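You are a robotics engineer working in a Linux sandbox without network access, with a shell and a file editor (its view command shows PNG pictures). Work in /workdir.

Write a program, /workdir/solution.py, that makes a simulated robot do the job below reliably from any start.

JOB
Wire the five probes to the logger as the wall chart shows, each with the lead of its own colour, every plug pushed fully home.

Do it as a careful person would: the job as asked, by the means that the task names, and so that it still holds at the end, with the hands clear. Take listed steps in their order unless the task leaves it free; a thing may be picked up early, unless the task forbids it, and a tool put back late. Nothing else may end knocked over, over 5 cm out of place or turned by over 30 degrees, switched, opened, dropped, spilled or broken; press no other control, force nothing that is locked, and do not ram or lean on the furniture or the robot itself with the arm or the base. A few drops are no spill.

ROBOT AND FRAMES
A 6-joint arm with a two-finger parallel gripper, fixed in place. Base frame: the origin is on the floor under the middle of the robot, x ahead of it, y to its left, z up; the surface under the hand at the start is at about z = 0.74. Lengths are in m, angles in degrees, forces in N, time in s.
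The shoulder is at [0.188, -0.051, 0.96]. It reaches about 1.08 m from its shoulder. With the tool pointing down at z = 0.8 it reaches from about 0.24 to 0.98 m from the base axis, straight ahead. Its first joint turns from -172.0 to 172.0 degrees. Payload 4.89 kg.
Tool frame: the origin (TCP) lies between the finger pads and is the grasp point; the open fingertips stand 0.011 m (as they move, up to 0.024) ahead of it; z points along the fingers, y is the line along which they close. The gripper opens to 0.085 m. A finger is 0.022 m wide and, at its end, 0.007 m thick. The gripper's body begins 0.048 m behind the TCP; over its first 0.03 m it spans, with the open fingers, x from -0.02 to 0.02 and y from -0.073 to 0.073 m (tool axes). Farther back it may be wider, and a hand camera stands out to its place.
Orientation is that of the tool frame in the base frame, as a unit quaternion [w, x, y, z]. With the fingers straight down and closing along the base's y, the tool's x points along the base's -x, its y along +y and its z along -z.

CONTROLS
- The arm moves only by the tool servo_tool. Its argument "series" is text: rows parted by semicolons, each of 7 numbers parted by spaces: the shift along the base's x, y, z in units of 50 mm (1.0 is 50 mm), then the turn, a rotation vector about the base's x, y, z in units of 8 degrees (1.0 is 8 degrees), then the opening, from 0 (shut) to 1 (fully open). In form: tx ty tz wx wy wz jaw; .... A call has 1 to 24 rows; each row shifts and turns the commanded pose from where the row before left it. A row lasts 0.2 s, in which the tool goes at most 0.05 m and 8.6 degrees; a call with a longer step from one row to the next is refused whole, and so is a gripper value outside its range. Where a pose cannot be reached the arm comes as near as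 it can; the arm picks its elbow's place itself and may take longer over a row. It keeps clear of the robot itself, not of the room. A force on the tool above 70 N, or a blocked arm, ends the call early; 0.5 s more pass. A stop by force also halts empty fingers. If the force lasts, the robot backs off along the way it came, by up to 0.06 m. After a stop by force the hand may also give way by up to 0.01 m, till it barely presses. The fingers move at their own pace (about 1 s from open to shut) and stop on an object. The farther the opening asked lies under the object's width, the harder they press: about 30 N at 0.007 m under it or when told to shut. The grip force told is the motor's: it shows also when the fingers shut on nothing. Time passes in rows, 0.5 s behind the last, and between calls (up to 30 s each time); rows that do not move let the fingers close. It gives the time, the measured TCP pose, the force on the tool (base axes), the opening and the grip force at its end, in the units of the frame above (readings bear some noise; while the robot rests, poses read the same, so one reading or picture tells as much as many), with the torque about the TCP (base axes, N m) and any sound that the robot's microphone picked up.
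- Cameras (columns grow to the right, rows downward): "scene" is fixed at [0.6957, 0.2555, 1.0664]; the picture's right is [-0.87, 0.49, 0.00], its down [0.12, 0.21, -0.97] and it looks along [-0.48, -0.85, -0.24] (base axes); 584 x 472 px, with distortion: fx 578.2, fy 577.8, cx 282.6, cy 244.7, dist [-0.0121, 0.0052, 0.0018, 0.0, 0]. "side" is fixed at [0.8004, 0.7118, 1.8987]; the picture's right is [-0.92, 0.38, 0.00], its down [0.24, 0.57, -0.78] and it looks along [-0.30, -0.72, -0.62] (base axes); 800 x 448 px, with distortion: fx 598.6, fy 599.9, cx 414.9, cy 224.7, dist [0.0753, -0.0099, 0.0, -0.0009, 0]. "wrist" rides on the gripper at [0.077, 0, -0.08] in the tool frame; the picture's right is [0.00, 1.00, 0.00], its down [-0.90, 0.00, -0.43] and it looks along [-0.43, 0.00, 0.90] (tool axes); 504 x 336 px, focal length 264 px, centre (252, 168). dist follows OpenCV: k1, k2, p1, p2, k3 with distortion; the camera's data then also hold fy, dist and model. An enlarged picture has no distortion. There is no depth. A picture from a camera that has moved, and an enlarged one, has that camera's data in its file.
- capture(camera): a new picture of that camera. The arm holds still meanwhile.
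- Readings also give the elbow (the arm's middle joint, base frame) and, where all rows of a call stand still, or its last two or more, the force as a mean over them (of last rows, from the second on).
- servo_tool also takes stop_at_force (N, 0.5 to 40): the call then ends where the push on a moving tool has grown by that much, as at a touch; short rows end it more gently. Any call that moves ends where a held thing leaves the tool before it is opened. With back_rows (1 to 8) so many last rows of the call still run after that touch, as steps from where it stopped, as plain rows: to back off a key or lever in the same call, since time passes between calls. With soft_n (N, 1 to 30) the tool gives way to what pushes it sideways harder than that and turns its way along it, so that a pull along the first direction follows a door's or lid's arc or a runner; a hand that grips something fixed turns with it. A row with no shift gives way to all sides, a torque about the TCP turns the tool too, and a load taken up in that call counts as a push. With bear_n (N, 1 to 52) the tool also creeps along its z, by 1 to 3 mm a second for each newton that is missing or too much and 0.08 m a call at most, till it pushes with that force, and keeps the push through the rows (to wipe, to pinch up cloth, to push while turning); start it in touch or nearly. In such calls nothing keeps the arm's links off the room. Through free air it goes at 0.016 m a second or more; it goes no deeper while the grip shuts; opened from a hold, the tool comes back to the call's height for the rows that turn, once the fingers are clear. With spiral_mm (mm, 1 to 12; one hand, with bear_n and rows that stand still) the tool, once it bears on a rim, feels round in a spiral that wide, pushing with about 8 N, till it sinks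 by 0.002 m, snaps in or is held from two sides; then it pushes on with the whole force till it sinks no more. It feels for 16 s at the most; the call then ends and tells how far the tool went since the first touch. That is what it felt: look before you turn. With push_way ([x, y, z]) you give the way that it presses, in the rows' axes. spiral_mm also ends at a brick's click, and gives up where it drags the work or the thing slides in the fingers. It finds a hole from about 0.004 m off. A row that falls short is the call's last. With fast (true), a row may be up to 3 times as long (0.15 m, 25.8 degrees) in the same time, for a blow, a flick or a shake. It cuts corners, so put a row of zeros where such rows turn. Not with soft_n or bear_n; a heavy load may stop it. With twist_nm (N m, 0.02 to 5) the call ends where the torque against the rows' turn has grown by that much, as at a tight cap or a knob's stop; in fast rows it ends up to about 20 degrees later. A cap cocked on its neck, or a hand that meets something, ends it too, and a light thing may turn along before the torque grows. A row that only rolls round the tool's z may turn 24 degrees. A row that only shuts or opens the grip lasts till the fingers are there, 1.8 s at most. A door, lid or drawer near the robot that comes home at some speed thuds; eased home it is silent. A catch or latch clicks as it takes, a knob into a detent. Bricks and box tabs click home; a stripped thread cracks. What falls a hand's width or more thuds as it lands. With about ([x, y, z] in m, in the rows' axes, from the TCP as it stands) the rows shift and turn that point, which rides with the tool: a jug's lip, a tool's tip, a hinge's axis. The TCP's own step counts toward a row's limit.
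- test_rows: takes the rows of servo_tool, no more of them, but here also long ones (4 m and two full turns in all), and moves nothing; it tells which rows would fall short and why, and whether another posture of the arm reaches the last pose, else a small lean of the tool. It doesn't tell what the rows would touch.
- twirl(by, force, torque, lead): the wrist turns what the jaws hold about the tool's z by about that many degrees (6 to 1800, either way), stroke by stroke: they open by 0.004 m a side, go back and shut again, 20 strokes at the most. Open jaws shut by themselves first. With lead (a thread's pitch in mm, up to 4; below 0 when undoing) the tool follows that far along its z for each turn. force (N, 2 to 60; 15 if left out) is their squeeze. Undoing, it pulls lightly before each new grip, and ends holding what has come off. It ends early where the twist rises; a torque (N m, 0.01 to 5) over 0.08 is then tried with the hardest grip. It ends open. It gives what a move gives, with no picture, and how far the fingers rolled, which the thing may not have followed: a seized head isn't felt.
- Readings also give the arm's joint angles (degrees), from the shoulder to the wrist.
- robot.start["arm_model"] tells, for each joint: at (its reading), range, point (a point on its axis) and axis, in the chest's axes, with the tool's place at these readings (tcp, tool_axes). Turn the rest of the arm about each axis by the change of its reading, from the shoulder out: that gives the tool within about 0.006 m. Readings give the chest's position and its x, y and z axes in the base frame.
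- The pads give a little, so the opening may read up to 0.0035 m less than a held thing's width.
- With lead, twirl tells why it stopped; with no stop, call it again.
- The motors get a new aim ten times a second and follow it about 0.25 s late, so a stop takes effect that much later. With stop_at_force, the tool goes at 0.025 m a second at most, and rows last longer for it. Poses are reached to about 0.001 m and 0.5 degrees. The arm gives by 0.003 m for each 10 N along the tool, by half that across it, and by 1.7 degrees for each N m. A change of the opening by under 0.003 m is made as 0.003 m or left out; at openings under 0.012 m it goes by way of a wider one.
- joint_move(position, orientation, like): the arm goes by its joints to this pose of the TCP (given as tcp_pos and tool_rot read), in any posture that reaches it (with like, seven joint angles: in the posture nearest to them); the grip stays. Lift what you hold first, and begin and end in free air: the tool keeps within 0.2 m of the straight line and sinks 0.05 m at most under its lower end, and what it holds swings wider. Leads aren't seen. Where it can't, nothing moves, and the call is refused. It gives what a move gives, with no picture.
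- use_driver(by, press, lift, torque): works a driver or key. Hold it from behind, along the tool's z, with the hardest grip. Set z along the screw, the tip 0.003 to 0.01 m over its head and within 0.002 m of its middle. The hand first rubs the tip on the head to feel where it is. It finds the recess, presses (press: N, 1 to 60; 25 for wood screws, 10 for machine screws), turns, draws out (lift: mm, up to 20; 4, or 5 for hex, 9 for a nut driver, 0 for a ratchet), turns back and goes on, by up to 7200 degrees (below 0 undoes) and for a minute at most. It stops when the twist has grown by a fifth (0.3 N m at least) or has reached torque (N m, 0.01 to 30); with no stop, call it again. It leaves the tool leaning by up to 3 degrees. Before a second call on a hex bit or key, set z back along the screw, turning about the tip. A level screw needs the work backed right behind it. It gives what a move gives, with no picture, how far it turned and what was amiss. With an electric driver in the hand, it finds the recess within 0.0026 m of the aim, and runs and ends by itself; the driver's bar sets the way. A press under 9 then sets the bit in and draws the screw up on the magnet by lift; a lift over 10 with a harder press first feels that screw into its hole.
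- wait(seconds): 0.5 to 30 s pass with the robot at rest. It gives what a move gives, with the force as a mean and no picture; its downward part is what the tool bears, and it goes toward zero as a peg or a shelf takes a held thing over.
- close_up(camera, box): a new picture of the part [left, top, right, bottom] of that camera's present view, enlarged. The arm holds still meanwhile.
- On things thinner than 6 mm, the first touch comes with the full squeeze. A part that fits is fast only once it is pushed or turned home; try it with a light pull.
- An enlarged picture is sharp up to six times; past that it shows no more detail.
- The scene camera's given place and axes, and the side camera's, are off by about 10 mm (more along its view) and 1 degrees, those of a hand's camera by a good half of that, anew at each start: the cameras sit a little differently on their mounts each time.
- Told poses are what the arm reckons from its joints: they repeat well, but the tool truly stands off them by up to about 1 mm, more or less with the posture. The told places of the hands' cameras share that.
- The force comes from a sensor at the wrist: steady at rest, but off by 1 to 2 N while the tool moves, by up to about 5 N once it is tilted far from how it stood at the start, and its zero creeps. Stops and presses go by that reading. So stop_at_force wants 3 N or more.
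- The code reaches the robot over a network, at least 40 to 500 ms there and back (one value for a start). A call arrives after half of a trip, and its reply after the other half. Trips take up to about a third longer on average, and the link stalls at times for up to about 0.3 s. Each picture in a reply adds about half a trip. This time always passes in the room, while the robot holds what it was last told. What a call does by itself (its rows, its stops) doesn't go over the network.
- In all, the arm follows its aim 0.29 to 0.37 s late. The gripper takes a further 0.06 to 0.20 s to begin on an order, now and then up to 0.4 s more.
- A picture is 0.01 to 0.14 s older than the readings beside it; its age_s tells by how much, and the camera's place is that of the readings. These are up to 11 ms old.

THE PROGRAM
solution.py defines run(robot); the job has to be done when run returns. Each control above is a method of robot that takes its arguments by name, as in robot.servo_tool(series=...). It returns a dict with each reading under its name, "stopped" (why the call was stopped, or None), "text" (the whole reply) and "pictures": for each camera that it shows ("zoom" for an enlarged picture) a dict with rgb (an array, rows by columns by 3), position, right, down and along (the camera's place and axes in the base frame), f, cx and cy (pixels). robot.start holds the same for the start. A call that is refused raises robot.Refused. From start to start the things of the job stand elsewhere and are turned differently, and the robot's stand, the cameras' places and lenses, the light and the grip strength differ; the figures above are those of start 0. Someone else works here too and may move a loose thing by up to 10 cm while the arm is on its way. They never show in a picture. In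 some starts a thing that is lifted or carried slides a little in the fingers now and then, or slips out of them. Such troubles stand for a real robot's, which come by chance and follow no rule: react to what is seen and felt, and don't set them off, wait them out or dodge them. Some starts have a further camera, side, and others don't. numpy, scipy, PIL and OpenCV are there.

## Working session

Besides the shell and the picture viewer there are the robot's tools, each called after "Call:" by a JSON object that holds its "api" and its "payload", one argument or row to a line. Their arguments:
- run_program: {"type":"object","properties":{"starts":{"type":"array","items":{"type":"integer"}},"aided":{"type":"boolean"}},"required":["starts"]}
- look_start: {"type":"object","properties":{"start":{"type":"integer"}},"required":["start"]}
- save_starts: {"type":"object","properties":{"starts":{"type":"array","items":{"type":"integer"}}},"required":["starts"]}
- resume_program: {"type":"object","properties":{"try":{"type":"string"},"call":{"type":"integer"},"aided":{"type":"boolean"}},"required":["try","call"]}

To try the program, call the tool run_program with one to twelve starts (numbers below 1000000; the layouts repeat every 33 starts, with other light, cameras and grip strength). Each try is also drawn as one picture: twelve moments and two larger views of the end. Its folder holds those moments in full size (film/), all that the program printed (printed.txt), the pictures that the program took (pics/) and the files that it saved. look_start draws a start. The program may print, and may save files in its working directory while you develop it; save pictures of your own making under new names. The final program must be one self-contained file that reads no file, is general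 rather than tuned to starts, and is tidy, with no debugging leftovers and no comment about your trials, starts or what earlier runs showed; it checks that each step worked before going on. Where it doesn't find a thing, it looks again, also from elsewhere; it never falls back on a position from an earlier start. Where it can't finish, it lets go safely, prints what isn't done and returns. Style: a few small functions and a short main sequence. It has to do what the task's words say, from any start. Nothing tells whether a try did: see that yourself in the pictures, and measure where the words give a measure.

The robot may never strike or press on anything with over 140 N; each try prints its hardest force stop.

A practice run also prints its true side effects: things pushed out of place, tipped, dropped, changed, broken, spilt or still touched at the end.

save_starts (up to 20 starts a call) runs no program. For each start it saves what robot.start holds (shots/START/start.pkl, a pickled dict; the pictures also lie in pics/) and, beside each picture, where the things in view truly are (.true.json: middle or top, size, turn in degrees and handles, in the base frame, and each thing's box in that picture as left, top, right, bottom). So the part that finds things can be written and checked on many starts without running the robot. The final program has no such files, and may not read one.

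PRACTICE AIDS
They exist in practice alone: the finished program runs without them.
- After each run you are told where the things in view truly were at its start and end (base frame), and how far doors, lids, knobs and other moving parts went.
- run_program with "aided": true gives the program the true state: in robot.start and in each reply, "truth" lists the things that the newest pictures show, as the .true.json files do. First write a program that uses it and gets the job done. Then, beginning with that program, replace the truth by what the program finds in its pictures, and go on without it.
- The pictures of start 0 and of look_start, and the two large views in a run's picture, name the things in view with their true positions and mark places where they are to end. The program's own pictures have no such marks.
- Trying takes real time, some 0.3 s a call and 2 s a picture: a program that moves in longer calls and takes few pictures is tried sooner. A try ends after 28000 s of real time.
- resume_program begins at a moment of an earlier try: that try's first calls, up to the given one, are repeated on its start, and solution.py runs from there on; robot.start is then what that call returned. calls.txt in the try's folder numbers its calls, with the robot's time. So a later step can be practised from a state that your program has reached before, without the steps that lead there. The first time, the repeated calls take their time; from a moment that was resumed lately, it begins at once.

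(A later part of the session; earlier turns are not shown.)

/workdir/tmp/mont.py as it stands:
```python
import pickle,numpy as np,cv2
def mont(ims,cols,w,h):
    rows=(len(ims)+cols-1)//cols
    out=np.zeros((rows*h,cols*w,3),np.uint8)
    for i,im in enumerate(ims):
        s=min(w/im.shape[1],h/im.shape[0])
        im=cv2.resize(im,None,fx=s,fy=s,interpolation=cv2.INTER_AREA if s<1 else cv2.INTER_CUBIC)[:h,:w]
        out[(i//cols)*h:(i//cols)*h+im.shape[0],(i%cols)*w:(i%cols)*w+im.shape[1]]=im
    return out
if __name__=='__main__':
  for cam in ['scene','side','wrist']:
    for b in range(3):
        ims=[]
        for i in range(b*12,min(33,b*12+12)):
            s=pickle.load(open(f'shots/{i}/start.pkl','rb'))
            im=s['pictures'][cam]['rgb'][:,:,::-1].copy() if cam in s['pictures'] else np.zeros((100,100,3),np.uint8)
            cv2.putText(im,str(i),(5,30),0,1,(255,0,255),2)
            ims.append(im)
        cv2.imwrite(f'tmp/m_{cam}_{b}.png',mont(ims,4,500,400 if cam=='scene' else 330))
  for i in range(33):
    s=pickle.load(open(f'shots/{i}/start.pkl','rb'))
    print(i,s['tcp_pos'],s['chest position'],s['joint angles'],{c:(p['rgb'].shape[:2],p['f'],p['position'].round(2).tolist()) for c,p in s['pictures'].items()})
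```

```bash
cd /workdir && cat src/b_rough.py src/d_survey.py src/e_chart.py
```

```text
def find_probe_row(view, res=0.004):
    """The middle of the probes' tops, the heading of their sockets and a score from 0 to 1."""
    span = np.arange(-1.1, 1.1, res)
    ground = grid(UP * (TABLE + 0.085), way(0), way(90), span, span)
    ab = chroma(view.rgb)
    tops = [cv2.blur(view.sample(ground, colour_share(ab, c)), (7, 7)) for c in CHROMA]
    spots = []
    for top in tops:
        rows, cols = np.nonzero(top[::2, ::2] > 0.5)
        spots.append(ground[rows * 2, cols * 2])
    best = (None, None, 0.0)
    if not all(len(s) for s in spots):
        return best
    for heading in range(0, 360, 3):
        ahead, right = way(heading), way(heading - 90)
        first = spots[0][spots[0] @ ahead > 0]
        if not len(first):
            continue

        def seen(k, shift):
            at = (first + k * PITCH * right + shift * ahead)[:, 1::-1].T
            return ndimage.map_coordinates(tops[k], (at - span[0]) / res, order=1)

        fits = np.array([(seen(k, -0.008) + seen(k, 0.008)) / 2 - (seen(k, -0.06) + seen(k, 0.06)) / 2 for k in range(4)])
        score = (fits.mean(0) + fits.min(0)) / 2
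        if score.max() > best[2]:
            best = (first[score.argmax()] + 2 * PITCH * right, heading, score.max())
    return best


def find_probes(arm):
    """The rough middle of the probes' sockets and the heading into them, confirmed by the wrist camera."""
    guesses = sorted((find_probe_row(View(p)) for p in arm.robot.start["pictures"].values()), key=lambda g: -g[2])
    sweep = [(arm.hub * [1, 1, 0] + 0.62 * way(h) + UP * (TABLE + 0.085), h) for h in (-45, -75, -15, 15, 45)]
    for middle, heading in [g[:2] for g in guesses if g[2] > 0.45] + sweep:
        ahead = way(heading)
        arm.move(arm.at + ahead * np.clip((middle - arm.at) @ ahead - 0.2, 0, 0.15))
        arm.aim(middle, heading, 12, 0.36)
        middle, heading, score = find_probe_row(arm.look())
        dbg('probes', middle, heading, score)
        if score > 0.7:
            return middle * [1, 1, 0] - 0.025 * way(heading) + UP * (TABLE + PROBE_HOLE), wrap(heading)
    raise Failure("the probes were not found")


def dark_discs(view, middle, right, wide, high, res=0.0002):
    """Pixels of the things that look like a socket's hole on an upright face, best first."""
    face = grid(middle, right, -UP, np.arange(-wide, wide, res), np.arange(-high, high, res))
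    half = round(0.0044 / res)
    disc = (np.hypot(*np.mgrid[-half:half + 1, -half:half + 1]) * res > 0.0022).astype(np.float32)
    match = cv2.matchTemplate(view.sample(face).max(2).astype(np.float32), disc, cv2.TM_CCOEFF_NORMED)
    peaks = np.argwhere(((match == ndimage.maximum_filter(match, half)) & (match > 0.75))[1:-1, 1:-1]) + 1
    found = []
    for row, col in sorted(peaks, key=lambda p: -match[tuple(p)]):
        down, across = (0.5 * (a - c) / (a - 2 * b + c - 1e-9) for a, b, c in (match[row - 1:row + 2, col], match[row, col - 1:col + 2]))
        found.append(view.project(face[row + half, col + half] + res * (across * right - down * UP)))
    return np.reshape(found, (-1, 2))


def socket_row(middle, heading):
    return middle + np.arange(-2, 3)[:, None] * PITCH * way(heading - 90)


def match_row(view, guess, heading):
    """The middle and heading of the row of five holes near guess, or None."""
    spots = view.meet(dark_discs(view, guess, way(heading - 90), 0.19, 0.035, 0.0004), guess, UP)
    best, most = None, 3.0
    for a, b in itertools.permutations(spots, 2):
        gaps, across = round(np.linalg.norm(b - a) / PITCH), heading_of(b - a) + 90
        if gaps in (3, 4) and abs(wrap(across - heading)) < 8:
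            for first in range(5 - gaps):
                middle = (a + b) / 2 + (2 - first - gaps / 2) * PITCH * way(across - 90)
                misses = np.linalg.norm(socket_row(middle, across)[:, None] - spots, axis=2).min(1)
                count = np.clip(1.5 - misses / 0.004, 0, 1).sum() - 3 * np.linalg.norm(middle - guess)
                if count > most:
                    best, most = (middle, across), count
    return best


def survey_row(arm, guesses, heading):
    """Finds a row of sockets near one of the guesses and takes pictures of it from several sides."""
    for guess in guesses:
        arm.aim(guess, heading, 30, 0.26)
        first = arm.look([84, 56, 420, 280])
        row = match_row(first, guess, heading)
        dbg('row', guess, row)
        if row:
            pictures = [first.picture]
            for turn, tilt, distance, below in ((30, 20, 0.22, 5), (0, 0, 0.2, 22), (-30, 20, 0.22, 5)):
                arm.aim(row[0], row[1] + turn, tilt, distance, below)
                top = round(84 + 264 * np.tan(np.radians(below)) * 0.75)
                pictures.append(arm.look([126, top, 378, top + 168]).picture)
            return np.append(*row), pictures
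    raise Failure("a row of sockets was not found")


def adjust(rows, pictures):
    """Fits both rows of sockets and the wrist camera's mount to the holes in all the pictures."""
    def holes(x, k):
        return socket_row(x[4 * k:4 * k + 3], x[4 * k + 3])

    def errors(x):
        views = {(k, i): View(p, x[8:]) for k in (0, 1) for i, p in enumerate(pictures[k])}
        misses = [(views[k, i].project(holes(x, k)[j]) - pixel) * 0.22 / views[k, i].f for k, i, j, pixel in seen]
        return np.append(np.array(misses) / 0.0002, x[8:] / ([0.006] * 3 + [0.01] * 3))

    x = np.concatenate([*rows, np.zeros(6)])
    for window in (0.016, 0.009, 0.007):
        seen = [(k, i, j, pixel) for k in (0, 1) for i, p in enumerate(pictures[k]) for j, hole in enumerate(holes(x, k))
                for pixel in dark_discs(View(p, x[8:]), hole, way(x[4 * k + 3] - 90), window, window)[:1]]
        fit = least_squares(errors, x, loss="soft_l1", x_scale="jac")
        x = fit.x
        dbg('adjust', len(seen), x, np.std(fit.fun[:-6]) * .2, np.abs(fit.fun[:-6]).max() * .2)
    good = np.sum(np.abs(fit.fun[:-6]).reshape(-1, 2).max(1) < 3)
    return holes(x, 0), holes(x, 1), x[8:], good


def survey(arm):
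    """The bench's frame and its ten sockets; calibrates the wrist camera on the way."""
    for _ in range(3):
        middle, heading = find_probes(arm)
        probes, probe_pictures = survey_row(arm, [middle], heading)
        level = probes[:3] + UP * (PORT_HOLE - PROBE_HOLE)
        ports, port_pictures = survey_row(arm, [level + t * way(probes[3] - 90) for t in (0.29, 0.38, -0.29)], probes[3])
        probes, ports, mount, good = adjust([probes, ports], [probe_pictures, port_pictures])
        if good >= 22:
            arm.mount = mount
            return Bench(probes, ports)
    raise Failure("the sockets could not be measured")


class Bench:
    """Places by how far they lie right of the middle probe, behind the sockets' faces and above the table."""

    def __init__(self, probes, ports):
        self.probes, self.ports = probes, ports
        self.heading = heading_of(probes[4] - probes[0] + ports[4] - ports[0]) + 90
        self.origin = probes[2] * [1, 1, 0] + TABLE * UP
        self.right, self.ahead = way(self.heading - 90), way(self.heading)
        self.axes = np.array([self.right, self.ahead, UP])
        self.filled = []

    def place(self, *local):
        return self.origin + np.array(local) @ self.axes

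    def local(self, point):
        return (point - self.origin) @ self.axes.T

    def gap(self, points):
        """The least distance from the points to the devices, the wall and the plugs that are in."""
        logger = self.local(self.ports[2])[0]
        boxes = [((-0.125, 0, 0), (0.125, 0.08, 0.09)), ((logger - 0.118, 0, 0), (logger + 0.118, 0.08, 0.067)), ((-9, WALL, 0), (9, 9, 9))]
        boxes += [(self.local(s.at) - (0.007, 0.04, 0.007), self.local(s.at) + (0.007, 0, 0.007)) for s in self.filled]
        local = self.local(points)
        return min(np.linalg.norm(local - np.clip(local, low, high), axis=-1).min() for low, high in boxes)

    def hides(self, point, eye):
        """Whether a device or a plug that is in stands between the eye and a point."""
        return self.gap(np.linspace(point, eye, 150)) < 0.001


def read_digit(view, bench, start, res=0.0003):
    """The digit that ends the text in the box right of start, or None if it is unclear."""
    box = view.sample(grid(start, bench.right, -UP, np.arange(0.004, 0.1, res), np.arange(-0.012, 0.012, res)))
    grey = cv2.GaussianBlur(box.mean(2), (0, 0), 1)
    paper, ink = np.percentile(grey, [75, 4])
    labels, _ = ndimage.label(grey < (paper + ink) / 2)
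    glyphs = [(rows, cols) for rows, cols in ndimage.find_objects(labels)
              if 0.01 < (rows.stop - rows.start) * res < 0.02 and (cols.stop - cols.start) * res > 0.006]
    if not glyphs:
        return None
    glyph = cv2.resize(paper - grey[max(glyphs, key=lambda g: g[1].start)], (24, 32), interpolation=cv2.INTER_AREA)
    likeness = {}
    for digit, stroke in DIGITS.items():
        drawn = cv2.polylines(np.zeros((32, 24)), [np.int32(np.reshape(stroke, (-1, 2)) * (1.9, 2.7) + 2.5)], False, 1, 5)
        likeness[digit] = np.corrcoef(cv2.GaussianBlur(drawn, (0, 0), 1.5).ravel(), glyph.ravel())[0, 1]
    second, best = sorted(likeness, key=likeness.get)[-2:]
    dbg('digit', best, likeness[best], likeness[second])
    return best if likeness[best] > max(0.6, likeness[second] + 0.08) else None


def chart_lines(view, bench, res=0.001):
    """Where each coloured line of the chart ends on the right."""
    wall = grid(bench.place(0, WALL, 0), bench.right, UP, np.arange(-0.25, 0.55, res), np.arange(0.55, 0.11, -res))
    ab = chroma(view.rgb)
    ends = {}
    for colour in CHROMA:
        labels, _ = ndimage.label(view.sample(wall, colour_share(ab, colour, np.median(ab, (0, 1)))) > 0.3, np.ones((3, 3)))
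        rows, cols = np.nonzero(labels == np.bincount(labels.ravel(), labels.ravel() > 0).argmax())
        if 0.15 < np.ptp(cols) * res < 0.5:
            ends[colour] = wall[round(rows[cols > cols.max() - 15].mean()), cols.max()]
    return ends


def read_chart(arm, bench):
    """The logger's port for each colour; white takes the one that the coloured lines leave."""
    for across, turn, distance in ((0.15, -15, 0.4), (0.18, -5, 0.38), (0.12, -25, 0.46), (0.15, -15, 0.5)):
        arm.aim(bench.place(across, WALL, 0.29), bench.heading + turn, 48, distance, -7)
        view, ports = arm.look([84, 0, 420, 224]), {}
        wide = View(dict(view.picture, f=view.f / 1.5, cx=252, cy=168), arm.mount)
        for colour, end in chart_lines(view, bench).items():
            col, row = np.clip(wide.project(end + 0.05 * bench.right), (48, 32), (456, 304)).round()
            ports[colour] = read_digit(arm.look([col - 48, row - 32, col + 48, row + 32]), bench, end)
        left = set(DIGITS) - set(ports.values())
        if len(left) == 1:
            return dict(ports, white=left.pop())
    raise Failure("the chart could not be read")
```

```bash
cd /workdir && cat src/f_plugs.py src/g_work.py; cat tmp/lib.py tmp/show.sh
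```

```text
Plug = namedtuple("Plug", "colour at heading score clutter")


def bare_wood(flat, res):
    """The table as it would look with nothing on it."""
    coarse = cv2.medianBlur(cv2.resize(flat, None, fx=res / 0.003, fy=res / 0.003, interpolation=cv2.INTER_AREA), 21)
    ab = chroma(coarse)
    warmth = ab[..., 0] - ab[..., 1]
    usual = np.median(ab[warmth >= np.percentile(warmth, 30)], 0)
    other = (np.linalg.norm(ab - usual, axis=2) > 0.17) | (coarse.max(2) < 0.35 * np.median(coarse.max(2)))
    nearest = ndimage.distance_transform_edt(ndimage.binary_dilation(other, iterations=2), return_distances=False, return_indices=True)
    return cv2.resize(coarse[tuple(nearest)], flat.shape[1::-1])


class Plan:
    """A picture laid flat on the table, as maps of the leads' colours, of black and of all that is not wood."""

    def __init__(self, view, bench, rights, aheads, res):
        self.view, self.bench, self.res, self.corner = view, bench, res, np.array([rights[0], aheads[0]])
        self.ground = grid(bench.place(0, 0, BODY / 2), bench.right, bench.ahead, np.arange(*rights, res), np.arange(*aheads, res))
        flat = view.sample(self.ground)
        seen = view.sample(self.ground, np.ones(view.rgb.shape[:2], np.float32)) > 0.99
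        flat[~seen] = np.median(flat[seen], 0) if seen.any() else 0
        wood = bare_wood(flat, res)
        ab, light = chroma(flat) - chroma(wood), np.log((flat + 8.0) / (wood + 8.0))
        self.black = ramp((flat.max(2) + 8.0) / (wood.max(2) + 8.0), 0.65, 0.4)
        self.colours = {c: ramp(toward(ab, tint), 0.35, 0.75) for c, tint in ON_WOOD.items()}
        self.colours["blue"] *= 1 - self.black
        self.colours["white"] = ramp(np.linalg.norm(ab - ON_WOOD["white"], axis=2), 0.22, 0.12) * ramp(light[..., 2], 0.15, 0.45)
        self.clutter = np.max([self.black, *self.colours.values()], 0)

    def mean(self, image, poses, *boxes):
        """Means of image over boxes (back, front, left, right) in the frames of poses (right, ahead, angle)."""
        spots = np.concatenate([np.mgrid[a:b:round((b - a) / 0.0015) * 1j + 1j, c:d:round((d - c) / 0.0015) * 1j + 1j].reshape(2, -1)
                                for a, b, c, d in boxes], 1)
        at = (poses[:, :1] + 1j * poses[:, 1:2] + np.exp(1j * poses[:, 2:]) * (spots[0] + 1j * spots[1]) - complex(*self.corner)) / self.res
        return cv2.remap(image, at.real.astype(np.float32), at.imag.astype(np.float32), cv2.INTER_LINEAR).mean(1)

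    def likeness(self, colour, poses):
        """How much there is of a coloured body with bare flanks and a black boot behind it."""
        share = self.colours[colour]
        body = self.mean(share, poses, (-0.0135, 0.0135, -0.006, 0.006))
        flanks = self.mean(share, poses, (-0.014, 0.014, 0.0075, 0.0105), (-0.014, 0.014, -0.0105, -0.0075),
                           (0.015, 0.021, -0.006, 0.006), (-0.021, -0.015, -0.006, 0.006))
        boot = self.mean(self.black, poses, (-0.022, -0.016, -0.002, 0.002))
        bare = 1 - self.mean(self.black, poses, (-0.024, -0.017, 0.007, 0.01), (-0.024, -0.017, -0.01, -0.007))
        return (body - 0.8 * flanks) * (0.4 + 0.6 * boot * (0.5 + 0.5 * bare))

    def fit(self, colour, spot):
        """The plug that best explains the maps around spot."""
        offsets = np.mgrid[-0.009:0.009:7j, -0.009:0.009:7j, 0:2 * np.pi:37j].reshape(3, -1).T
        pose = np.append(spot, 0)
        for scale in (1, 0.4, 0.15, 0.06):
            scores = self.likeness(colour, pose + offsets)
            pose = (pose + offsets)[np.argsort(-scores)[:3 if scale < 1 else 1]].mean(0)
            offsets = np.mgrid[-0.003:0.003:7j, -0.003:0.003:7j, -0.2:0.2:9j].reshape(3, -1).T * scale
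        others = np.max([self.colours[c] for c in COLOURS if c != colour], 0)
        over = self.mean(others, pose[None], (-0.014, 0.01, -0.006, 0.006))[0]
        beside = self.mean(self.clutter, pose[None], (-0.014, 0.01, 0.01, 0.019), (-0.014, 0.01, -0.019, -0.01))[0]
        return Plug(colour, self.bench.place(*pose[:2], BODY / 2), wrap(np.degrees(pose[2]) + self.bench.heading - 90),
                    scores.max(), 3 * over + beside)

    def plugs(self, colour):
        solid = cv2.GaussianBlur(self.colours[colour], (0, 0), 0.004 / self.res)
        wide = cv2.GaussianBlur(self.colours[colour], (0, 0), 0.012 / self.res)
        blobs = solid - wide
        peaks = np.argwhere((blobs == ndimage.maximum_filter(blobs, round(0.015 / self.res))) & (blobs > 0.27))
        spots = [self.corner + peak[::-1] * self.res for peak in peaks if not self.bench.hides(self.ground[tuple(peak)], self.view.eye)]
        return distinct([plug for plug in (self.fit(colour, spot) for spot in spots) if plug.score > 0.36])


def distinct(plugs):
    """The best of each group of finds that are the same plug, best first."""
    kept = []
    for plug in sorted(plugs, key=lambda p: -p.score):
        if all(np.linalg.norm(plug.at - other.at) > 0.014 for other in kept):
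            kept.append(plug)
    return kept


Socket = namedtuple("Socket", "colour name at")
Hold = namedtuple("Hold", "tip tilt")


def rise(arm, height=TRAVEL):
    if arm.at[2] < TABLE + height - 0.005:
        arm.move(np.append(arm.at[:2], TABLE + height))


def scan(arm, bench, colours):
    """The loose plugs of these colours."""
    rise(arm)
    stops = [-0.17, 0.13, 0.43]
    found = {colour: [] for colour in colours}
    for across in stops if bench.local(arm.at)[0] < stops[1] else stops[::-1]:
        arm.jaw = 1.0
        arm.move(bench.place(across, -0.125, 0.3), bench.heading, -12)
        plan = Plan(arm.look(), bench, (across - 0.22, across + 0.22), (-0.34, 0.12), 0.001)
        for colour in found:
            found[colour] += plan.plugs(colour)
    return [plug for colour in found for plug in distinct(found[colour])[:colours.count(colour)]]


def hand_heading(arm, plug):
    """The plug's heading, or the nearest one that the last joint can turn to."""
    roll = wrap(arm.base_angle(plug.at) - plug.heading)
    return plug.heading + roll - np.clip(roll, -172, 172)


def grasp_place(plug, heading, tilt):
    tips = plug.at + (tilt / 7000 - 0.002) * way(heading) + (0.008 * np.sin(np.radians(tilt)) - 0.002) * UP
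    return tips - attitude(heading, tilt)[:, 2] * FINGERTIP


def room_needed(bench, plug, heading):
    """How far a plug must come out from the devices before the hand fits round it."""
    outline = np.array([(0, 0.011, 0.019), (0.018, 0.011, 0.022), (0.035, 0.011, 0.026), (0.043, 0.02, 0.04), (0.05, 0.02, 0.045),
                        (0.06, 0.02, 0.05), (0.07, 0.02, 0.055), (0.08, 0.02, 0.061), (0.09, 0.02, 0.066)])
    hand = np.array([(x * wide, y * span, FINGERTIP - up) for up, wide, span in outline for x in (-1, 0, 1) for y in np.linspace(-1, 1, 9)])
    hand = grasp_place(plug, heading, 0) + hand @ attitude(heading).T
    return next((out for out in np.arange(0, 0.12, 0.005) if bench.gap(hand - out * bench.ahead) > 0.004), 0.12)


def look_closer(arm, bench, plug, heading, tilt):
    """Looks for the plug from just above it."""
    rise(arm)
    arm.jaw = OPENING / 0.085
    arm.move(grasp_place(plug, heading, tilt)[:2].tolist() + [TABLE + TRAVEL], heading, tilt)
    right, ahead, _ = bench.local(plug.at)
    plan = Plan(arm.look(), bench, (right - 0.09, right + 0.09), (ahead - 0.09, ahead + 0.09), 0.0005)
    near = [p for p in plan.plugs(plug.colour) if np.linalg.norm(p.at - plug.at) < 0.02]
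    dbg(' closer', near[:1], 'from', plug.at, plug.heading)
    return near[0] if near else None


def draw_out(arm, bench, plug, distance):
    """Presses the shut fingers on a plug and slides it away from the devices."""
    tilt = 8
    top = plug.at + BODY / 2 * UP + 0.004 * -bench.ahead - attitude(bench.heading, tilt)[:, 2] * FINGERTIP
    arm.jaw = 0.0
    arm.move(np.append(top[:2], TABLE + TRAVEL), bench.heading, tilt)
    arm.move(top + 0.012 * UP)
    s = arm.move(top - 0.006 * UP, step=0.002, stop_at_force=5)
    dbg(' draw', distance, s, arm.at - top, arm.force)
    s = arm.move(arm.at - distance * bench.ahead - 0.001 * UP, step=0.005, stop_at_force=20)
    dbg(' drawn', s, arm.at - top, arm.force)
    rise(arm)


def pick(arm, bench, plug):
    """Takes a plug off the table; returns how it is held, or None."""
    heading = hand_heading(arm, plug)
    room = room_needed(bench, plug, heading)
    if room:
        plug = look_closer(arm, bench, plug, bench.heading, 0)
        if plug:
            draw_out(arm, bench, plug, room + 0.012)
        return None
    tilt = next((t for t in (0, 10, 20, 30) if arm.reaches(grasp_place(plug, heading, t), heading, t)), None)
    dbg(' tilt', tilt)
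    plug = tilt is not None and look_closer(arm, bench, plug, heading, tilt)
    if not plug:
        return None
    heading = hand_heading(arm, plug)
    place = grasp_place(plug, heading, tilt)
    arm.move(place + 0.02 * UP, heading, tilt)
    s = arm.settle(place, heading, tilt)
    dbg(' down', s, arm.at - place, arm.force)
    if arm.at[2] - place[2] < 0.004:
        arm.grip(0)
        dbg(' width', arm.width, arm.force)
        if abs(arm.width - BODY) < 0.0012:
            ahead = (plug.at - arm.at) @ way(arm.heading) + LENGTH / 2 + PIN
            return Hold(arm.axes.T @ (ahead * way(arm.heading) + (plug.at - arm.at)[2] * UP) * [1, 0, 1], arm.tilt)
        arm.grip(OPENING)
    rise(arm)
    return None


def carry(arm, bench, hold, socket):
    """Brings the held plug before its socket; False if it snags or slips out."""
    axes = attitude(bench.heading, hold.tilt)
    before = socket.at - 0.012 * bench.ahead - axes @ hold.tip
    above = np.append((before - 0.03 * bench.ahead)[:2], TABLE + 0.11)
    lifted = arm.at + 0.04 * UP
    arm.look([189, 168, 315, 294])
    for to, heading in ((lifted, arm.heading), (np.append((0.85 * lifted + 0.15 * above)[:2], above[2]), arm.heading), (above, bench.heading), (before, bench.heading)):
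        s = arm.move(to, heading, hold.tilt, step=0.02, stop_at_force=8)
        dbg(' carry', arm.reply['time_s'], s, arm.at - to, arm.force, arm.width)
        if s or abs(arm.width - BODY) > 0.0015:
            return False
    return True


def insert(arm, bench, hold, socket):
    """Pushes the held plug home, feeling round for the hole if it misses."""
    axes = attitude(bench.heading, hold.tilt)
    arm.look([189, 168, 315, 294])
    for up, right in ((0, 0), (1.6, 0), (-1.6, 0), (0, 1.5), (0, -1.5), (3.2, 0), (-3.2, 0), (4.8, 0), (-4.8, 0)):
        mouth = socket.at + (up * UP + right * bench.right) / 1000 - axes @ hold.tip
        arm.settle(mouth - 0.005 * bench.ahead, bench.heading, hold.tilt)
        e = bench.axes @ (arm.at - mouth)
        s = arm.move(arm.at + 0.013 * bench.ahead, step=0.002, stop_at_force=10)
        depth = (arm.at - mouth) @ bench.ahead
        dbg(' try', up, right, e, round(depth, 4), bench.axes @ arm.force, s and s[:30])
        if depth > 0.004:
            s = arm.move(arm.at + 0.016 * bench.ahead, step=0.002, stop_at_force=20)
            dbg(' push', bench.axes @ (arm.at - mouth), bench.axes @ arm.force, arm.reply.get('heard'), s and s[:30])
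            arm.look([189, 168, 315, 294])
            return True
    arm.move(mouth - 0.02 * bench.ahead)
    return False


def put_down(arm, bench, hold):
    arm.move(arm.at - 0.06 * bench.ahead, stop_at_force=10)
    arm.move(np.append(arm.at[:2], TABLE + 0.02), step=0.005, stop_at_force=5)
    arm.grip(OPENING)


def run(robot):
    arm = Arm(robot)
    arm.unfold()
    bench = survey(arm)
    import pickle; pickle.dump(dict(probes=bench.probes, ports=bench.ports, mount=arm.mount), open('bench.pkl', 'wb'))
    ports = read_chart(arm, bench)
    dbg(ports)
    empty = [Socket(c, f"the {c} probe", at) for c, at in zip(COLOURS, bench.probes)]
    empty += [Socket(c, f"port {n}", bench.ports[n - 1]) for c, n in ports.items()]
    tried = {c: 0 for c in COLOURS}
    for _ in range(18):
        if not empty:
            break
        plugs = scan(arm, bench, [s.colour for s in empty])
        dbg('SCAN', arm.reply['time_s'], [(p.colour, *bench.local(p.at)[:2].round(3).tolist(), round(wrap(p.heading - bench.heading)), round(float(p.score), 2), round(float(p.clutter), 2)) for p in plugs])
        if not plugs:
            continue
        begun = [s.colour for s in bench.filled]
        plug = min(plugs, key=lambda p: np.linalg.norm(bench.local(p.at)[:2] - (0.15, 0)) + 0.5 * p.clutter - 0.3 * (p.colour in begun) + 0.1 * tried[p.colour] + (p.score < 0.55))
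        dbg('PICK', plug.colour, bench.local(plug.at))
        hold = pick(arm, bench, plug)
        if not hold:
            tried[plug.colour] += 1
            continue
        twin = next((p for p in plugs if p.colour == plug.colour and p is not plug), plug)
        socket = min((s for s in empty if s.colour == plug.colour), key=lambda s: np.linalg.norm(s.at - twin.at))
        dbg(' to', socket.name, hold)
        if carry(arm, bench, hold, socket) and insert(arm, bench, hold, socket):
            arm.grip(OPENING)
            empty = [s for s in empty if s is not socket]
            bench.filled.append(socket)
        else:
            tried[plug.colour] += 1
            put_down(arm, bench, hold)
    scan(arm, bench, [])
    print([s.name for s in empty])
import sys,json,glob,pickle,os,cv2,numpy as np
sys.path.insert(0,'/workdir/tmp')
from mont import mont
np.set_printoptions(precision=4,suppress=True,linewidth=220)
src=''.join(open(f).read() for f in sorted(glob.glob('/workdir/src/*.py')))
exec(src)
def dbg(*a): pass
def load(f):
    p=json.load(open(f[:-4]+'.json')); p['rgb']=cv2.imread(f)[:,:,::-1].copy(); return p
def bench_of(d):
    b=pickle.load(open(d+'/bench.pkl','rb')); return Bench(b['probes'],b['ports']),b['mount']
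def pics(d,kind): return sorted(glob.glob(f'{d}/pics/*_{kind}.png'))
def save(ims,cols,name='a',w=None,h=None):
    cv2.imwrite(f'/workdir/tmp/{name}.png',mont([np.ascontiguousarray(i[:,:,::-1]) for i in ims],cols,w or ims[0].shape[1],h or ims[0].shape[0]))
SURV=[d for d in sorted(glob.glob('/workdir/runs/01[25]_*')) if os.path.exists(d+'/bench.pkl')]
grep -v -E '^(hop|probes|row|adjust|digit| closer| tilt 0)' $1/dbg.txt | sed -E 's/np.float(32|64)//g; s/stopped in row [0-9]+: //; s/; the commanded pose is now the measured one//; s/ +/ /g' | cut -c1-${2:-170}
```

```bash
cd /workdir && ls runs | tail -30 && ls runs/018_start7 && sh tmp/show.sh runs/018_start7 150 | head -150
```

```text
010_start21
010_start30
011_start21
011_start30
012_start18
012_start2
012_start21
012_start30
013_start30
014_start30
015_start0
015_start1
015_start10
015_start14
015_start3
015_start30
015_start4
015_start5
015_start6
015_start7
015_start8
015_start9
016_start30
017_start18
017_start30
018_start0
018_start13
018_start21
018_start7
019_start13
bench.pkl
calls.txt
dbg.txt
film
film.png
pics
printed.txt
solution.py
{'red': 2, 'yellow': 4, 'blue': 1, 'green': 5, 'white': 3}
SCAN 33.6 [('red', 0.431, -0.099, -71, 0.84, 0.0), ('red', 0.4, -0.152, -71, 0.82, 0.0), ('yellow', 0.174, -0.242, 80, 0.87, 0.0), ('yellow', 0.123, -
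PICK white [-0.0341 -0.0235 0.0065]
 draw 0.056999999999999995 the force on the tool changed by as much as was asked; the commanded pose now lies on the row's line, as far along as the t
 drawn None [-0.0572 -0.0008 0.0002] [0.4 0.1 0. ]
SCAN 56.8 [('red', 0.431, -0.099, -70, 0.85, 0.0), ('red', 0.401, -0.152, -72, 0.84, 0.0), ('yellow', 0.122, -0.274, 81, 0.87, 0.0), ('yellow', 0.174,
PICK yellow [ 0.174 -0.2424 0.0065]
 down None [0.0001 0. 0.0002] [0.2 0.3 0.5]
 width 0.0129 [0. 0. 0.6]
 to the yellow probe Hold(tip=array([-0.03 , -0. , 0.0218]), tilt=(-0.08727103644397133))
 carry 68.5 None [-0.0003 0.0007 -0.0007] [ 0. 0.1 -0.5] 0.0129
 carry 71.6 None [-0.0002 -0.0007 0.0001] [ 0. 0. -0.3] 0.0129
 carry 81.8 None [-0.0007 0.0002 -0.0004] [-0.1 0. -0.3] 0.0131
 carry 84.2 None [ 0.0005 -0. -0.0003] [ 0. -0.1 -0.2] 0.0131
 try 0 0 [-0.0011 -0.0047 0.0002] 0.0065 [ 2.3014 -5.0994 -1.8 ] None
 push [ 0.0006 0.0168 -0.0005] [ 4.6061 -22.9988 2.7 ] snap None
SCAN 103.7 [('red', 0.431, -0.099, -70, 0.86, 0.0), ('red', 0.4, -0.152, -71, 0.83, 0.0), ('blue', -0.166, -0.169, -173, 0.8, 0.0), ('blue', -0.121, -
PICK white [-0.0347 -0.0241 0.0065]
 draw 0.087 the force on the tool changed by as much as was asked; the commanded pose now lies on the row's line, as far along as the tool got [-0.001
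 drawn None [-0.0876 -0.0012 0.0287] [ 0.2 -0.3 -0.2]
SCAN 125.8 [('red', 0.431, -0.099, -71, 0.84, 0.0), ('red', 0.4, -0.152, -71, 0.83, 0.0), ('blue', -0.166, -0.169, -173, 0.81, 0.0), ('blue', -0.121, 
PICK red [ 0.4005 -0.1516 0.0065]
 down None [ 0.0001 0.0006 -0.0002] [-0.1 0. 0.4]
 width 0.0131 [-0.2 0.3 0.3]
 to port 2 Hold(tip=array([-0.0301, -0. , 0.0214]), tilt=(0.09326296059790445))
 carry 137.7 None [0. 0.0001 0.0004] [ 0. 0. -0.4] 0.0131
 carry 140.4 None [ 0.0001 -0. 0.0003] [-0.2 0.2 -0.5] 0.0131
 carry 147.1 None [-0. -0.0007 -0.0002] [-0.4 -0.1 -0.4] 0.0131
 carry 150.3 None [ 0.0007 0.0009 -0.0004] [-0.3 0.2 0. ] 0.0131
 try 0 0 [-0.0001 -0.0052 -0.0007] 0.006 [ 2.3017 -6.3994 -0.2 ] None
 push [ 0.0009 0.0157 -0.0005] [ 1.4009 -3.4996 0. ] snap the force on
SCAN 169.4 [('red', 0.43, -0.1, -68, 0.85, 0.0), ('blue', -0.166, -0.169, -173, 0.78, 0.0), ('blue', -0.121, -0.21, -173, 0.74, 0.0), ('green', 0.568,
PICK red [ 0.4301 -0.0998 0.0065]
 down None [-0.0007 0.0002 0.0002] [ 0. 0.3 -0.1]
 width 0.0129 [-0.1 0.3 -0.1]
 to the red probe Hold(tip=array([-0.0304, 0. , 0.0216]), tilt=(0.03805450610622214))
 carry 184.7 None [0.0009 0.0006 0. ] [ 0.3 0.2 -0.5] 0.0129
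 carry 189.0 None [-0.0003 0.0005 -0.0001] [ 0.2 -0.1 -0.2] 0.0129
 carry 207.4 None [ 0.0007 -0.0004 -0.0004] [ 0. -0.4 -0.4] 0.0131
 carry 209.7 None [0. 0.001 0.0001] [-0.4 0. 0.2] 0.0129
 try 0 0 [-0.0001 -0.005 0.0001] 0.0066 [ 2.2013 -4.7994 -1.3 ] None
 push [ 0.0006 0.0169 -0.0004] [ 2.7061 -23.0993 2.4 ] snap None
SCAN 228.0 [('blue', -0.166, -0.169, -172, 0.8, 0.0), ('blue', -0.121, -0.21, -172, 0.74, 0.0), ('green', 0.568, -0.189, -154, 0.9, 0.0), ('green', 0.
PICK blue [-0.1209 -0.2097 0.0065]
 down None [-0.0003 -0.0006 -0.0001] [-0.2 0. -0.1]
 width 0.0131 [-0.3 0.2 0. ]
 to the blue probe Hold(tip=array([-0.0297, 0. , 0.0214]), tilt=(0.09342040689459565))
 carry 242.6 None [-0.0005 0.0006 0.0003] [-0.3 0.1 -0.6] 0.0131
 carry 245.3 None [ 0.0007 -0.0006 -0.0008] [-0.5 0.1 -0.4] 0.0131
 carry 252.2 None [ 0.0003 0.0007 -0.0003] [ 0. 0.5 -0.7] 0.0131
 carry 254.6 None [ 0. -0. 0.] [-0.4 0.2 0. ] 0.0131
 try 0 0 [ 0.0003 -0.0059 0. ] 0.0073 [ 1.1013 -4.8997 0.5 ] None
 push [ 0.0008 0.0173 -0.0003] [ 1.4057 -21.3996 4.2 ] snap None
SCAN 273.0 [('green', 0.568, -0.189, -154, 0.9, 0.0), ('green', 0.512, -0.165, -154, 0.9, 0.0), ('white', -0.035, -0.024, 85, 0.67, 0.76), ('white', 0
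PICK blue [-0.1665 -0.1705 0.0065]
 down None [-0.0003 -0.0004 0. ] [ 0.2 -0.1 0.2]
 width 0.0131 [0.1 0. 0.4]
 to port 1 Hold(tip=array([-0.0295, -0. , 0.0216]), tilt=(0.2516625889840276))
 carry 287.5 None [-0.0003 0.0001 -0.0002] [ 0.4 0. -0.6] 0.0131
 carry 291.1 None [ 0.0005 -0. -0.0002] [-0.3 -0.1 -0.4] 0.0129
 carry 304.6 None [-0.0005 0.0014 -0.0005] [-0.4 0.2 -0.4] 0.0131
 carry 307.9 None [ 0.0001 0.0001 -0. ] [-0.5 -0.1 0.2] 0.0131
 try 0 0 [-0.0007 -0.0052 0.0001] 0.0073 [ 3.0015 -5.4992 1.6 ] None
 push [0.0008 0.0172 0.0001] [ 1.0007 -2.7997 -0.5 ] snap the force on
SCAN 326.1 [('green', 0.512, -0.165, -154, 0.91, 0.0), ('green', 0.568, -0.189, -154, 0.9, 0.0), ('white', -0.077, -0.062, 86, 0.82, 0.1), ('white', -
PICK green [ 0.5123 -0.1648 0.0065]
 down None [-0. 0. 0.0006] [-0.1 0.1 -0.2]
 width 0.0131 [-0.2 0.1 0.1]
 to port 5 Hold(tip=array([-0.0298, -0. , 0.0224]), tilt=(0.36006452894307417))
 carry 340.5 None [ 0.0001 -0.0002 -0.0006] [ 0.2 -0.1 -0.4] 0.0131
 carry 343.1 None [-0.0006 -0.0005 -0.0001] [-0.1 -0.3 -0.7] 0.0131
 carry 349.3 None [-0.0001 0.0006 0. ] [-0.2 -0.1 -0.1] 0.0131
 carry 352.5 None [0.0005 0.0005 0.0003] [-0.4 0.1 0. ] 0.0131
 try 0 0 [-0.0002 -0.0047 0.0008] 0.0066 [ 3.0013 -4.7992 -2.1 ] None
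 push [ 0.0005 0.0171 -0.0006] [ 0.4059 -22.1999 0.3 ] snap None
SCAN 371.0 [('green', 0.568, -0.189, -152, 0.9, 0.0), ('white', -0.077, -0.062, 85, 0.81, 0.1), ('white', -0.034, -0.024, 85, 0.69, 0.52), ('yellow', 
PICK green [ 0.5681 -0.1891 0.0065]
 down None [0.0002 0.0001 0.0001] [-0.3 -0.3 0.3]
 width 0.0129 [0.2 0.4 0.5]
 to the green probe Hold(tip=array([-0.0302, 0. , 0.0215]), tilt=(-0.0800200696500301))
 carry 383.4 None [ 0. 0.0003 -0.0002] [-0.1 0.1 -0.6] 0.0129
 carry 387.7 None [-0.0002 -0.0005 -0.0001] [-0.2 0. -0.5] 0.0129
 carry 406.6 None [-0.0007 0.0005 -0.0002] [ 0.1 -1.2 -0.4] 0.0131
 carry 408.9 None [-0. 0.0001 -0.0003] [-0.5 -0.4 -0.6] 0.0131
 try 0 0 [-0.0001 -0.0049 0.0004] 0.0065 [ 0.8012 -4.4998 -2.5 ] None
 push [ 0.0005 0.0167 -0.0011] [ 0.7005 -1.8998 -1.5 ] snap the force on
SCAN 427.6 [('white', -0.077, -0.063, 85, 0.83, 0.11), ('white', -0.034, -0.024, 85, 0.71, 0.52), ('yellow', -0.077, -0.029, 174, 0.39, 0.01)]
PICK white [-0.0771 -0.0626 0.0065]
 draw 0.047 the force on the tool changed by as much as was asked; the commanded pose now lies on the row's line, as far along as the tool got [ 0.000
 drawn None [-0.0472 0.0003 0.0026] [-0.3 -0.1 -0.4]
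SCAN 447.6 [('white', -0.034, -0.024, 85, 0.71, 0.53), ('white', 0.637, -0.223, -134, 0.52, 0.68)]
PICK white [-0.0342 -0.0242 0.0065]
 draw 0.087 the force on the tool changed by as much as was asked; the commanded pose now lies on the row's line, as far along as the tool got [-0.000
 drawn None [-0.0862 0.0005 0.0073] [1. 0. 0.]
SCAN 468.1 [('white', -0.079, -0.062, 80, 0.86, 0.19), ('white', -0.034, -0.025, 86, 0.66, 0.38), ('yellow', -0.076, -0.037, 177, 0.47, 0.23)]
PICK white [-0.0794 -0.0625 0.0065]
 draw 0.047 the force on the tool changed by as much as was asked; the commanded pose now lies on the row's line, as far along as the tool got [ 0.000
 drawn None [-0.0469 -0. -0.0005] [-0.1 -0.1 0. ]
SCAN 488.6 [('white', -0.077, -0.062, 83, 0.76, 0.28), ('white', -0.034, -0.025, 87, 0.66, 0.46), ('yellow', -0.076, -0.036, 177, 0.52, 0.24)]
PICK white [-0.0772 -0.0624 0.0065]
 draw 0.047 the force on the tool changed by as much as was asked; the commanded pose now lies on the row's line, as far along as the tool got [-0. -0
 drawn None [-0.0471 -0.0009 0. ] [-0.1 -0.4 -0.4]
SCAN 509.0 [('white', -0.077, -0.063, 84, 0.74, 0.26), ('white', -0.034, -0.025, 86, 0.66, 0.41), ('yellow', -0.077, -0.036, 173, 0.49, 0.43)]
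PICK white [-0.0771 -0.063 0.0065]
 draw 0.047 the force on the tool changed by as much as was asked; the commanded pose now lies on the row's line, as far along as the tool got [ 0.000
 drawn None [-0.0466 -0.0001 0.0001] [-0.4 -0.1 -0.2]
SCAN 530.0 [('white', -0.077, -0.063, 84, 0.75, 0.25), ('white', -0.033, -0.025, 86, 0.68, 0.55), ('yellow', -0.076, -0.036, 177, 0.47, 0.32)]
PICK white [-0.0775 -0.0628 0.0065]
 draw 0.047 the force on the tool changed by as much as was asked; the commanded pose now lies on the row's line, as far along as the tool got [ 0.000
 drawn None [-0.047 0.0001 0.0003] [ 0.1 -0.3 0.1]
SCAN 552.1 [('white', -0.077, -0.063, 84, 0.74, 0.25), ('white', -0.033, -0.025, 87, 0.62, 0.56), ('yellow', -0.076, -0.036, 176, 0.47, 0.39)]
PICK yellow [-0.0761 -0.0362 0.0065]
SCAN 565.9 [('white', -0.077, -0.063, 84, 0.78, 0.26), ('white', -0.033, -0.025, 87, 0.63, 0.59), ('yellow', -0.076, -0.036, 177, 0.47, 0.33)]
PICK white [-0.0772 -0.0629 0.0065]
 draw 0.047 the force on the tool changed by as much as was asked; the commanded pose now lies on the row's line, as far along as the tool got [0.0001
 drawn None [-0.0468 0.0008 0. ] [-0.2 -0.1 -0.1]
SCAN 588.1 [('white', -0.077, -0.063, 83, 0.75, 0.27), ('white', -0.033, -0.025, 87, 0.63, 0.51), ('yellow', -0.076, -0.037, 174, 0.47, 0.44)]
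PICK yellow [-0.0762 -0.0365 0.0065]
```

View /workdir/runs/018_start7/film.png

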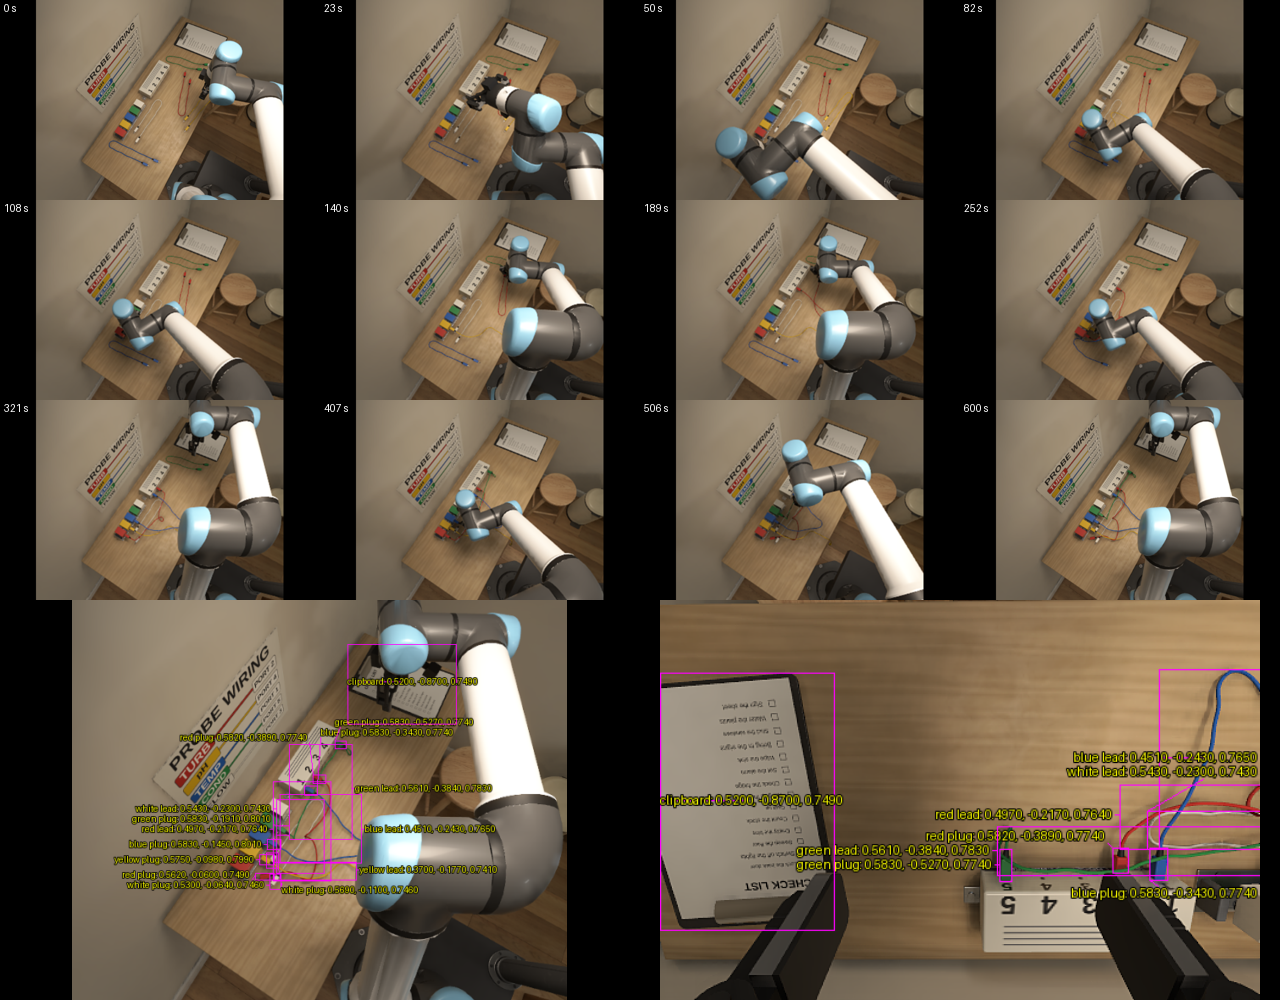

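```bash
cd /workdir && ls runs/018_start7/film; cat runs/018_start7/printed.txt | head -60; grep -n -i -E "stop|force" runs/018_start7/calls.txt | head -10; head -5 runs/018_start7/calls.txt; ls runs/018_start7/pics | wc -l
```

```text
00_0s.png
01_23s.png
02_50s.png
03_82s.png
04_108s.png
05_140s.png
06_189s.png
07_252s.png
08_321s.png
09_407s.png
10_506s.png
11_600s.png
['the white probe', 'port 4', 'port 3']
1 1.6 s servo_tool
2 3.9 s servo_tool
3 4.0 s capture
4 5.7 s servo_tool
5 5.8 s close_up
226
```

```bash
cd /workdir && ls runs/018_start7/pics/*.png | xargs -n1 basename | tr '\n' ' '; cat tmp/m.py; cat tmp/mont.py; nproc; free -g
```

```text
000_scene.png 000_side.png 000_wrist.png 003_wrist.png 006_zoom.png 008_zoom.png 010_zoom.png 013_zoom.png 015_zoom.png 017_zoom.png 020_zoom.png 022_zoom.png 025_zoom.png 026_zoom.png 027_zoom.png 028_zoom.png 029_zoom.png 031_wrist.png 034_wrist.png 036_wrist.png 039_wrist.png 048_wrist.png 050_wrist.png 053_wrist.png 056_wrist.png 061_zoom.png 068_zoom.png 075_zoom.png 080_wrist.png 083_wrist.png 085_wrist.png 088_wrist.png 096_wrist.png 098_wrist.png 101_wrist.png 104_wrist.png 111_zoom.png 118_zoom.png 124_zoom.png 129_wrist.png 131_wrist.png 134_wrist.png 137_wrist.png 144_zoom.png 151_zoom.png 157_zoom.png 162_wrist.png 164_wrist.png 166_wrist.png 170_wrist.png 176_zoom.png 182_zoom.png 188_zoom.png 193_wrist.png 195_wrist.png 197_wrist.png 200_wrist.png 207_zoom.png 213_zoom.png 219_zoom.png 223_wrist.png 226_wrist.png 228_wrist.png 231_wrist.png 238_zoom.png 243_zoom.png 250_zoom.png 254_wrist.png 256_wrist.png 258_wrist.png 261_wrist.png 266_zoom.png 272_zoom.png 278_zoom.png 282_wrist.png 284_wrist.png 286_wrist.png 289_wrist.png 296_wrist.png 298_wrist.png 300_wrist.png 302_wrist.png 310_wrist.png 312_wrist.png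 314_wrist.png 316_wrist.png 324_wrist.png 326_wrist.png 328_wrist.png 330_wrist.png 337_wrist.png 340_wrist.png 342_wrist.png 344_wrist.png 351_wrist.png 353_wrist.png 355_wrist.png 358_wrist.png 365_wrist.png 367_wrist.png 369_wrist.png 371_wrist.png 373_wrist.png 375_wrist.png 378_wrist.png 380_wrist.png 387_wrist.png 389_wrist.png 391_wrist.png 393_wrist.png 396_wrist.png 398_wrist.png 400_wrist.png import sys,cv2,glob
sys.path.insert(0,'/workdir/tmp')
from mont import mont
# usage: m.py out cols w h files...
out,cols,w,h=sys.argv[1],int(sys.argv[2]),int(sys.argv[3]),int(sys.argv[4])
ims=[]
for f in sys.argv[5:]:
    im=cv2.imread(f)
    cv2.putText(im,f.split('/')[-1][:-4],(3,14),0,0.5,(255,0,255),1)
    ims.append(im)
cv2.imwrite(out,mont(ims,cols,w,h))
import pickle,numpy as np,cv2
def mont(ims,cols,w,h):
    rows=(len(ims)+cols-1)//cols
    out=np.zeros((rows*h,cols*w,3),np.uint8)
    for i,im in enumerate(ims):
        s=min(w/im.shape[1],h/im.shape[0])
        im=cv2.resize(im,None,fx=s,fy=s,interpolation=cv2.INTER_AREA if s<1 else cv2.INTER_CUBIC)[:h,:w]
        out[(i//cols)*h:(i//cols)*h+im.shape[0],(i%cols)*w:(i%cols)*w+im.shape[1]]=im
    return out
if __name__=='__main__':
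  for cam in ['scene','side','wrist']:
    for b in range(3):
        ims=[]
        for i in range(b*12,min(33,b*12+12)):
            s=pickle.load(open(f'shots/{i}/start.pkl','rb'))
            im=s['pictures'][cam]['rgb'][:,:,::-1].copy() if cam in s['pictures'] else np.zeros((100,100,3),np.uint8)
            cv2.putText(im,str(i),(5,30),0,1,(255,0,255),2)
            ims.append(im)
        cv2.imwrite(f'tmp/m_{cam}_{b}.png',mont(ims,4,500,400 if cam=='scene' else 330))
  for i in range(33):
    s=pickle.load(open(f'shots/{i}/start.pkl','rb'))
    print(i,s['tcp_pos'],s['chest position'],s['joint angles'],{c:(p['rgb'].shape[:2],p['f'],p['position'].round(2).tolist()) for c,p in s['pictures'].items()})
2
               total        used        free      shared  buff/cache   available
Mem:               3           0           3           0           0           3
Swap:              0           0           0
```

```bash
cd /workdir && P=runs/018_start7/pics; python3 tmp/m.py tmp/a.png 3 504 336 $P/031_wrist.png $P/034_wrist.png $P/083_wrist.png $P/085_wrist.png $P/129_wrist.png $P/166_wrist.png $P/195_wrist.png $P/226_wrist.png $P/254_wrist.png $P/284_wrist.png $P/286_wrist.png $P/396_wrist.png
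```

```text
(no output)
```

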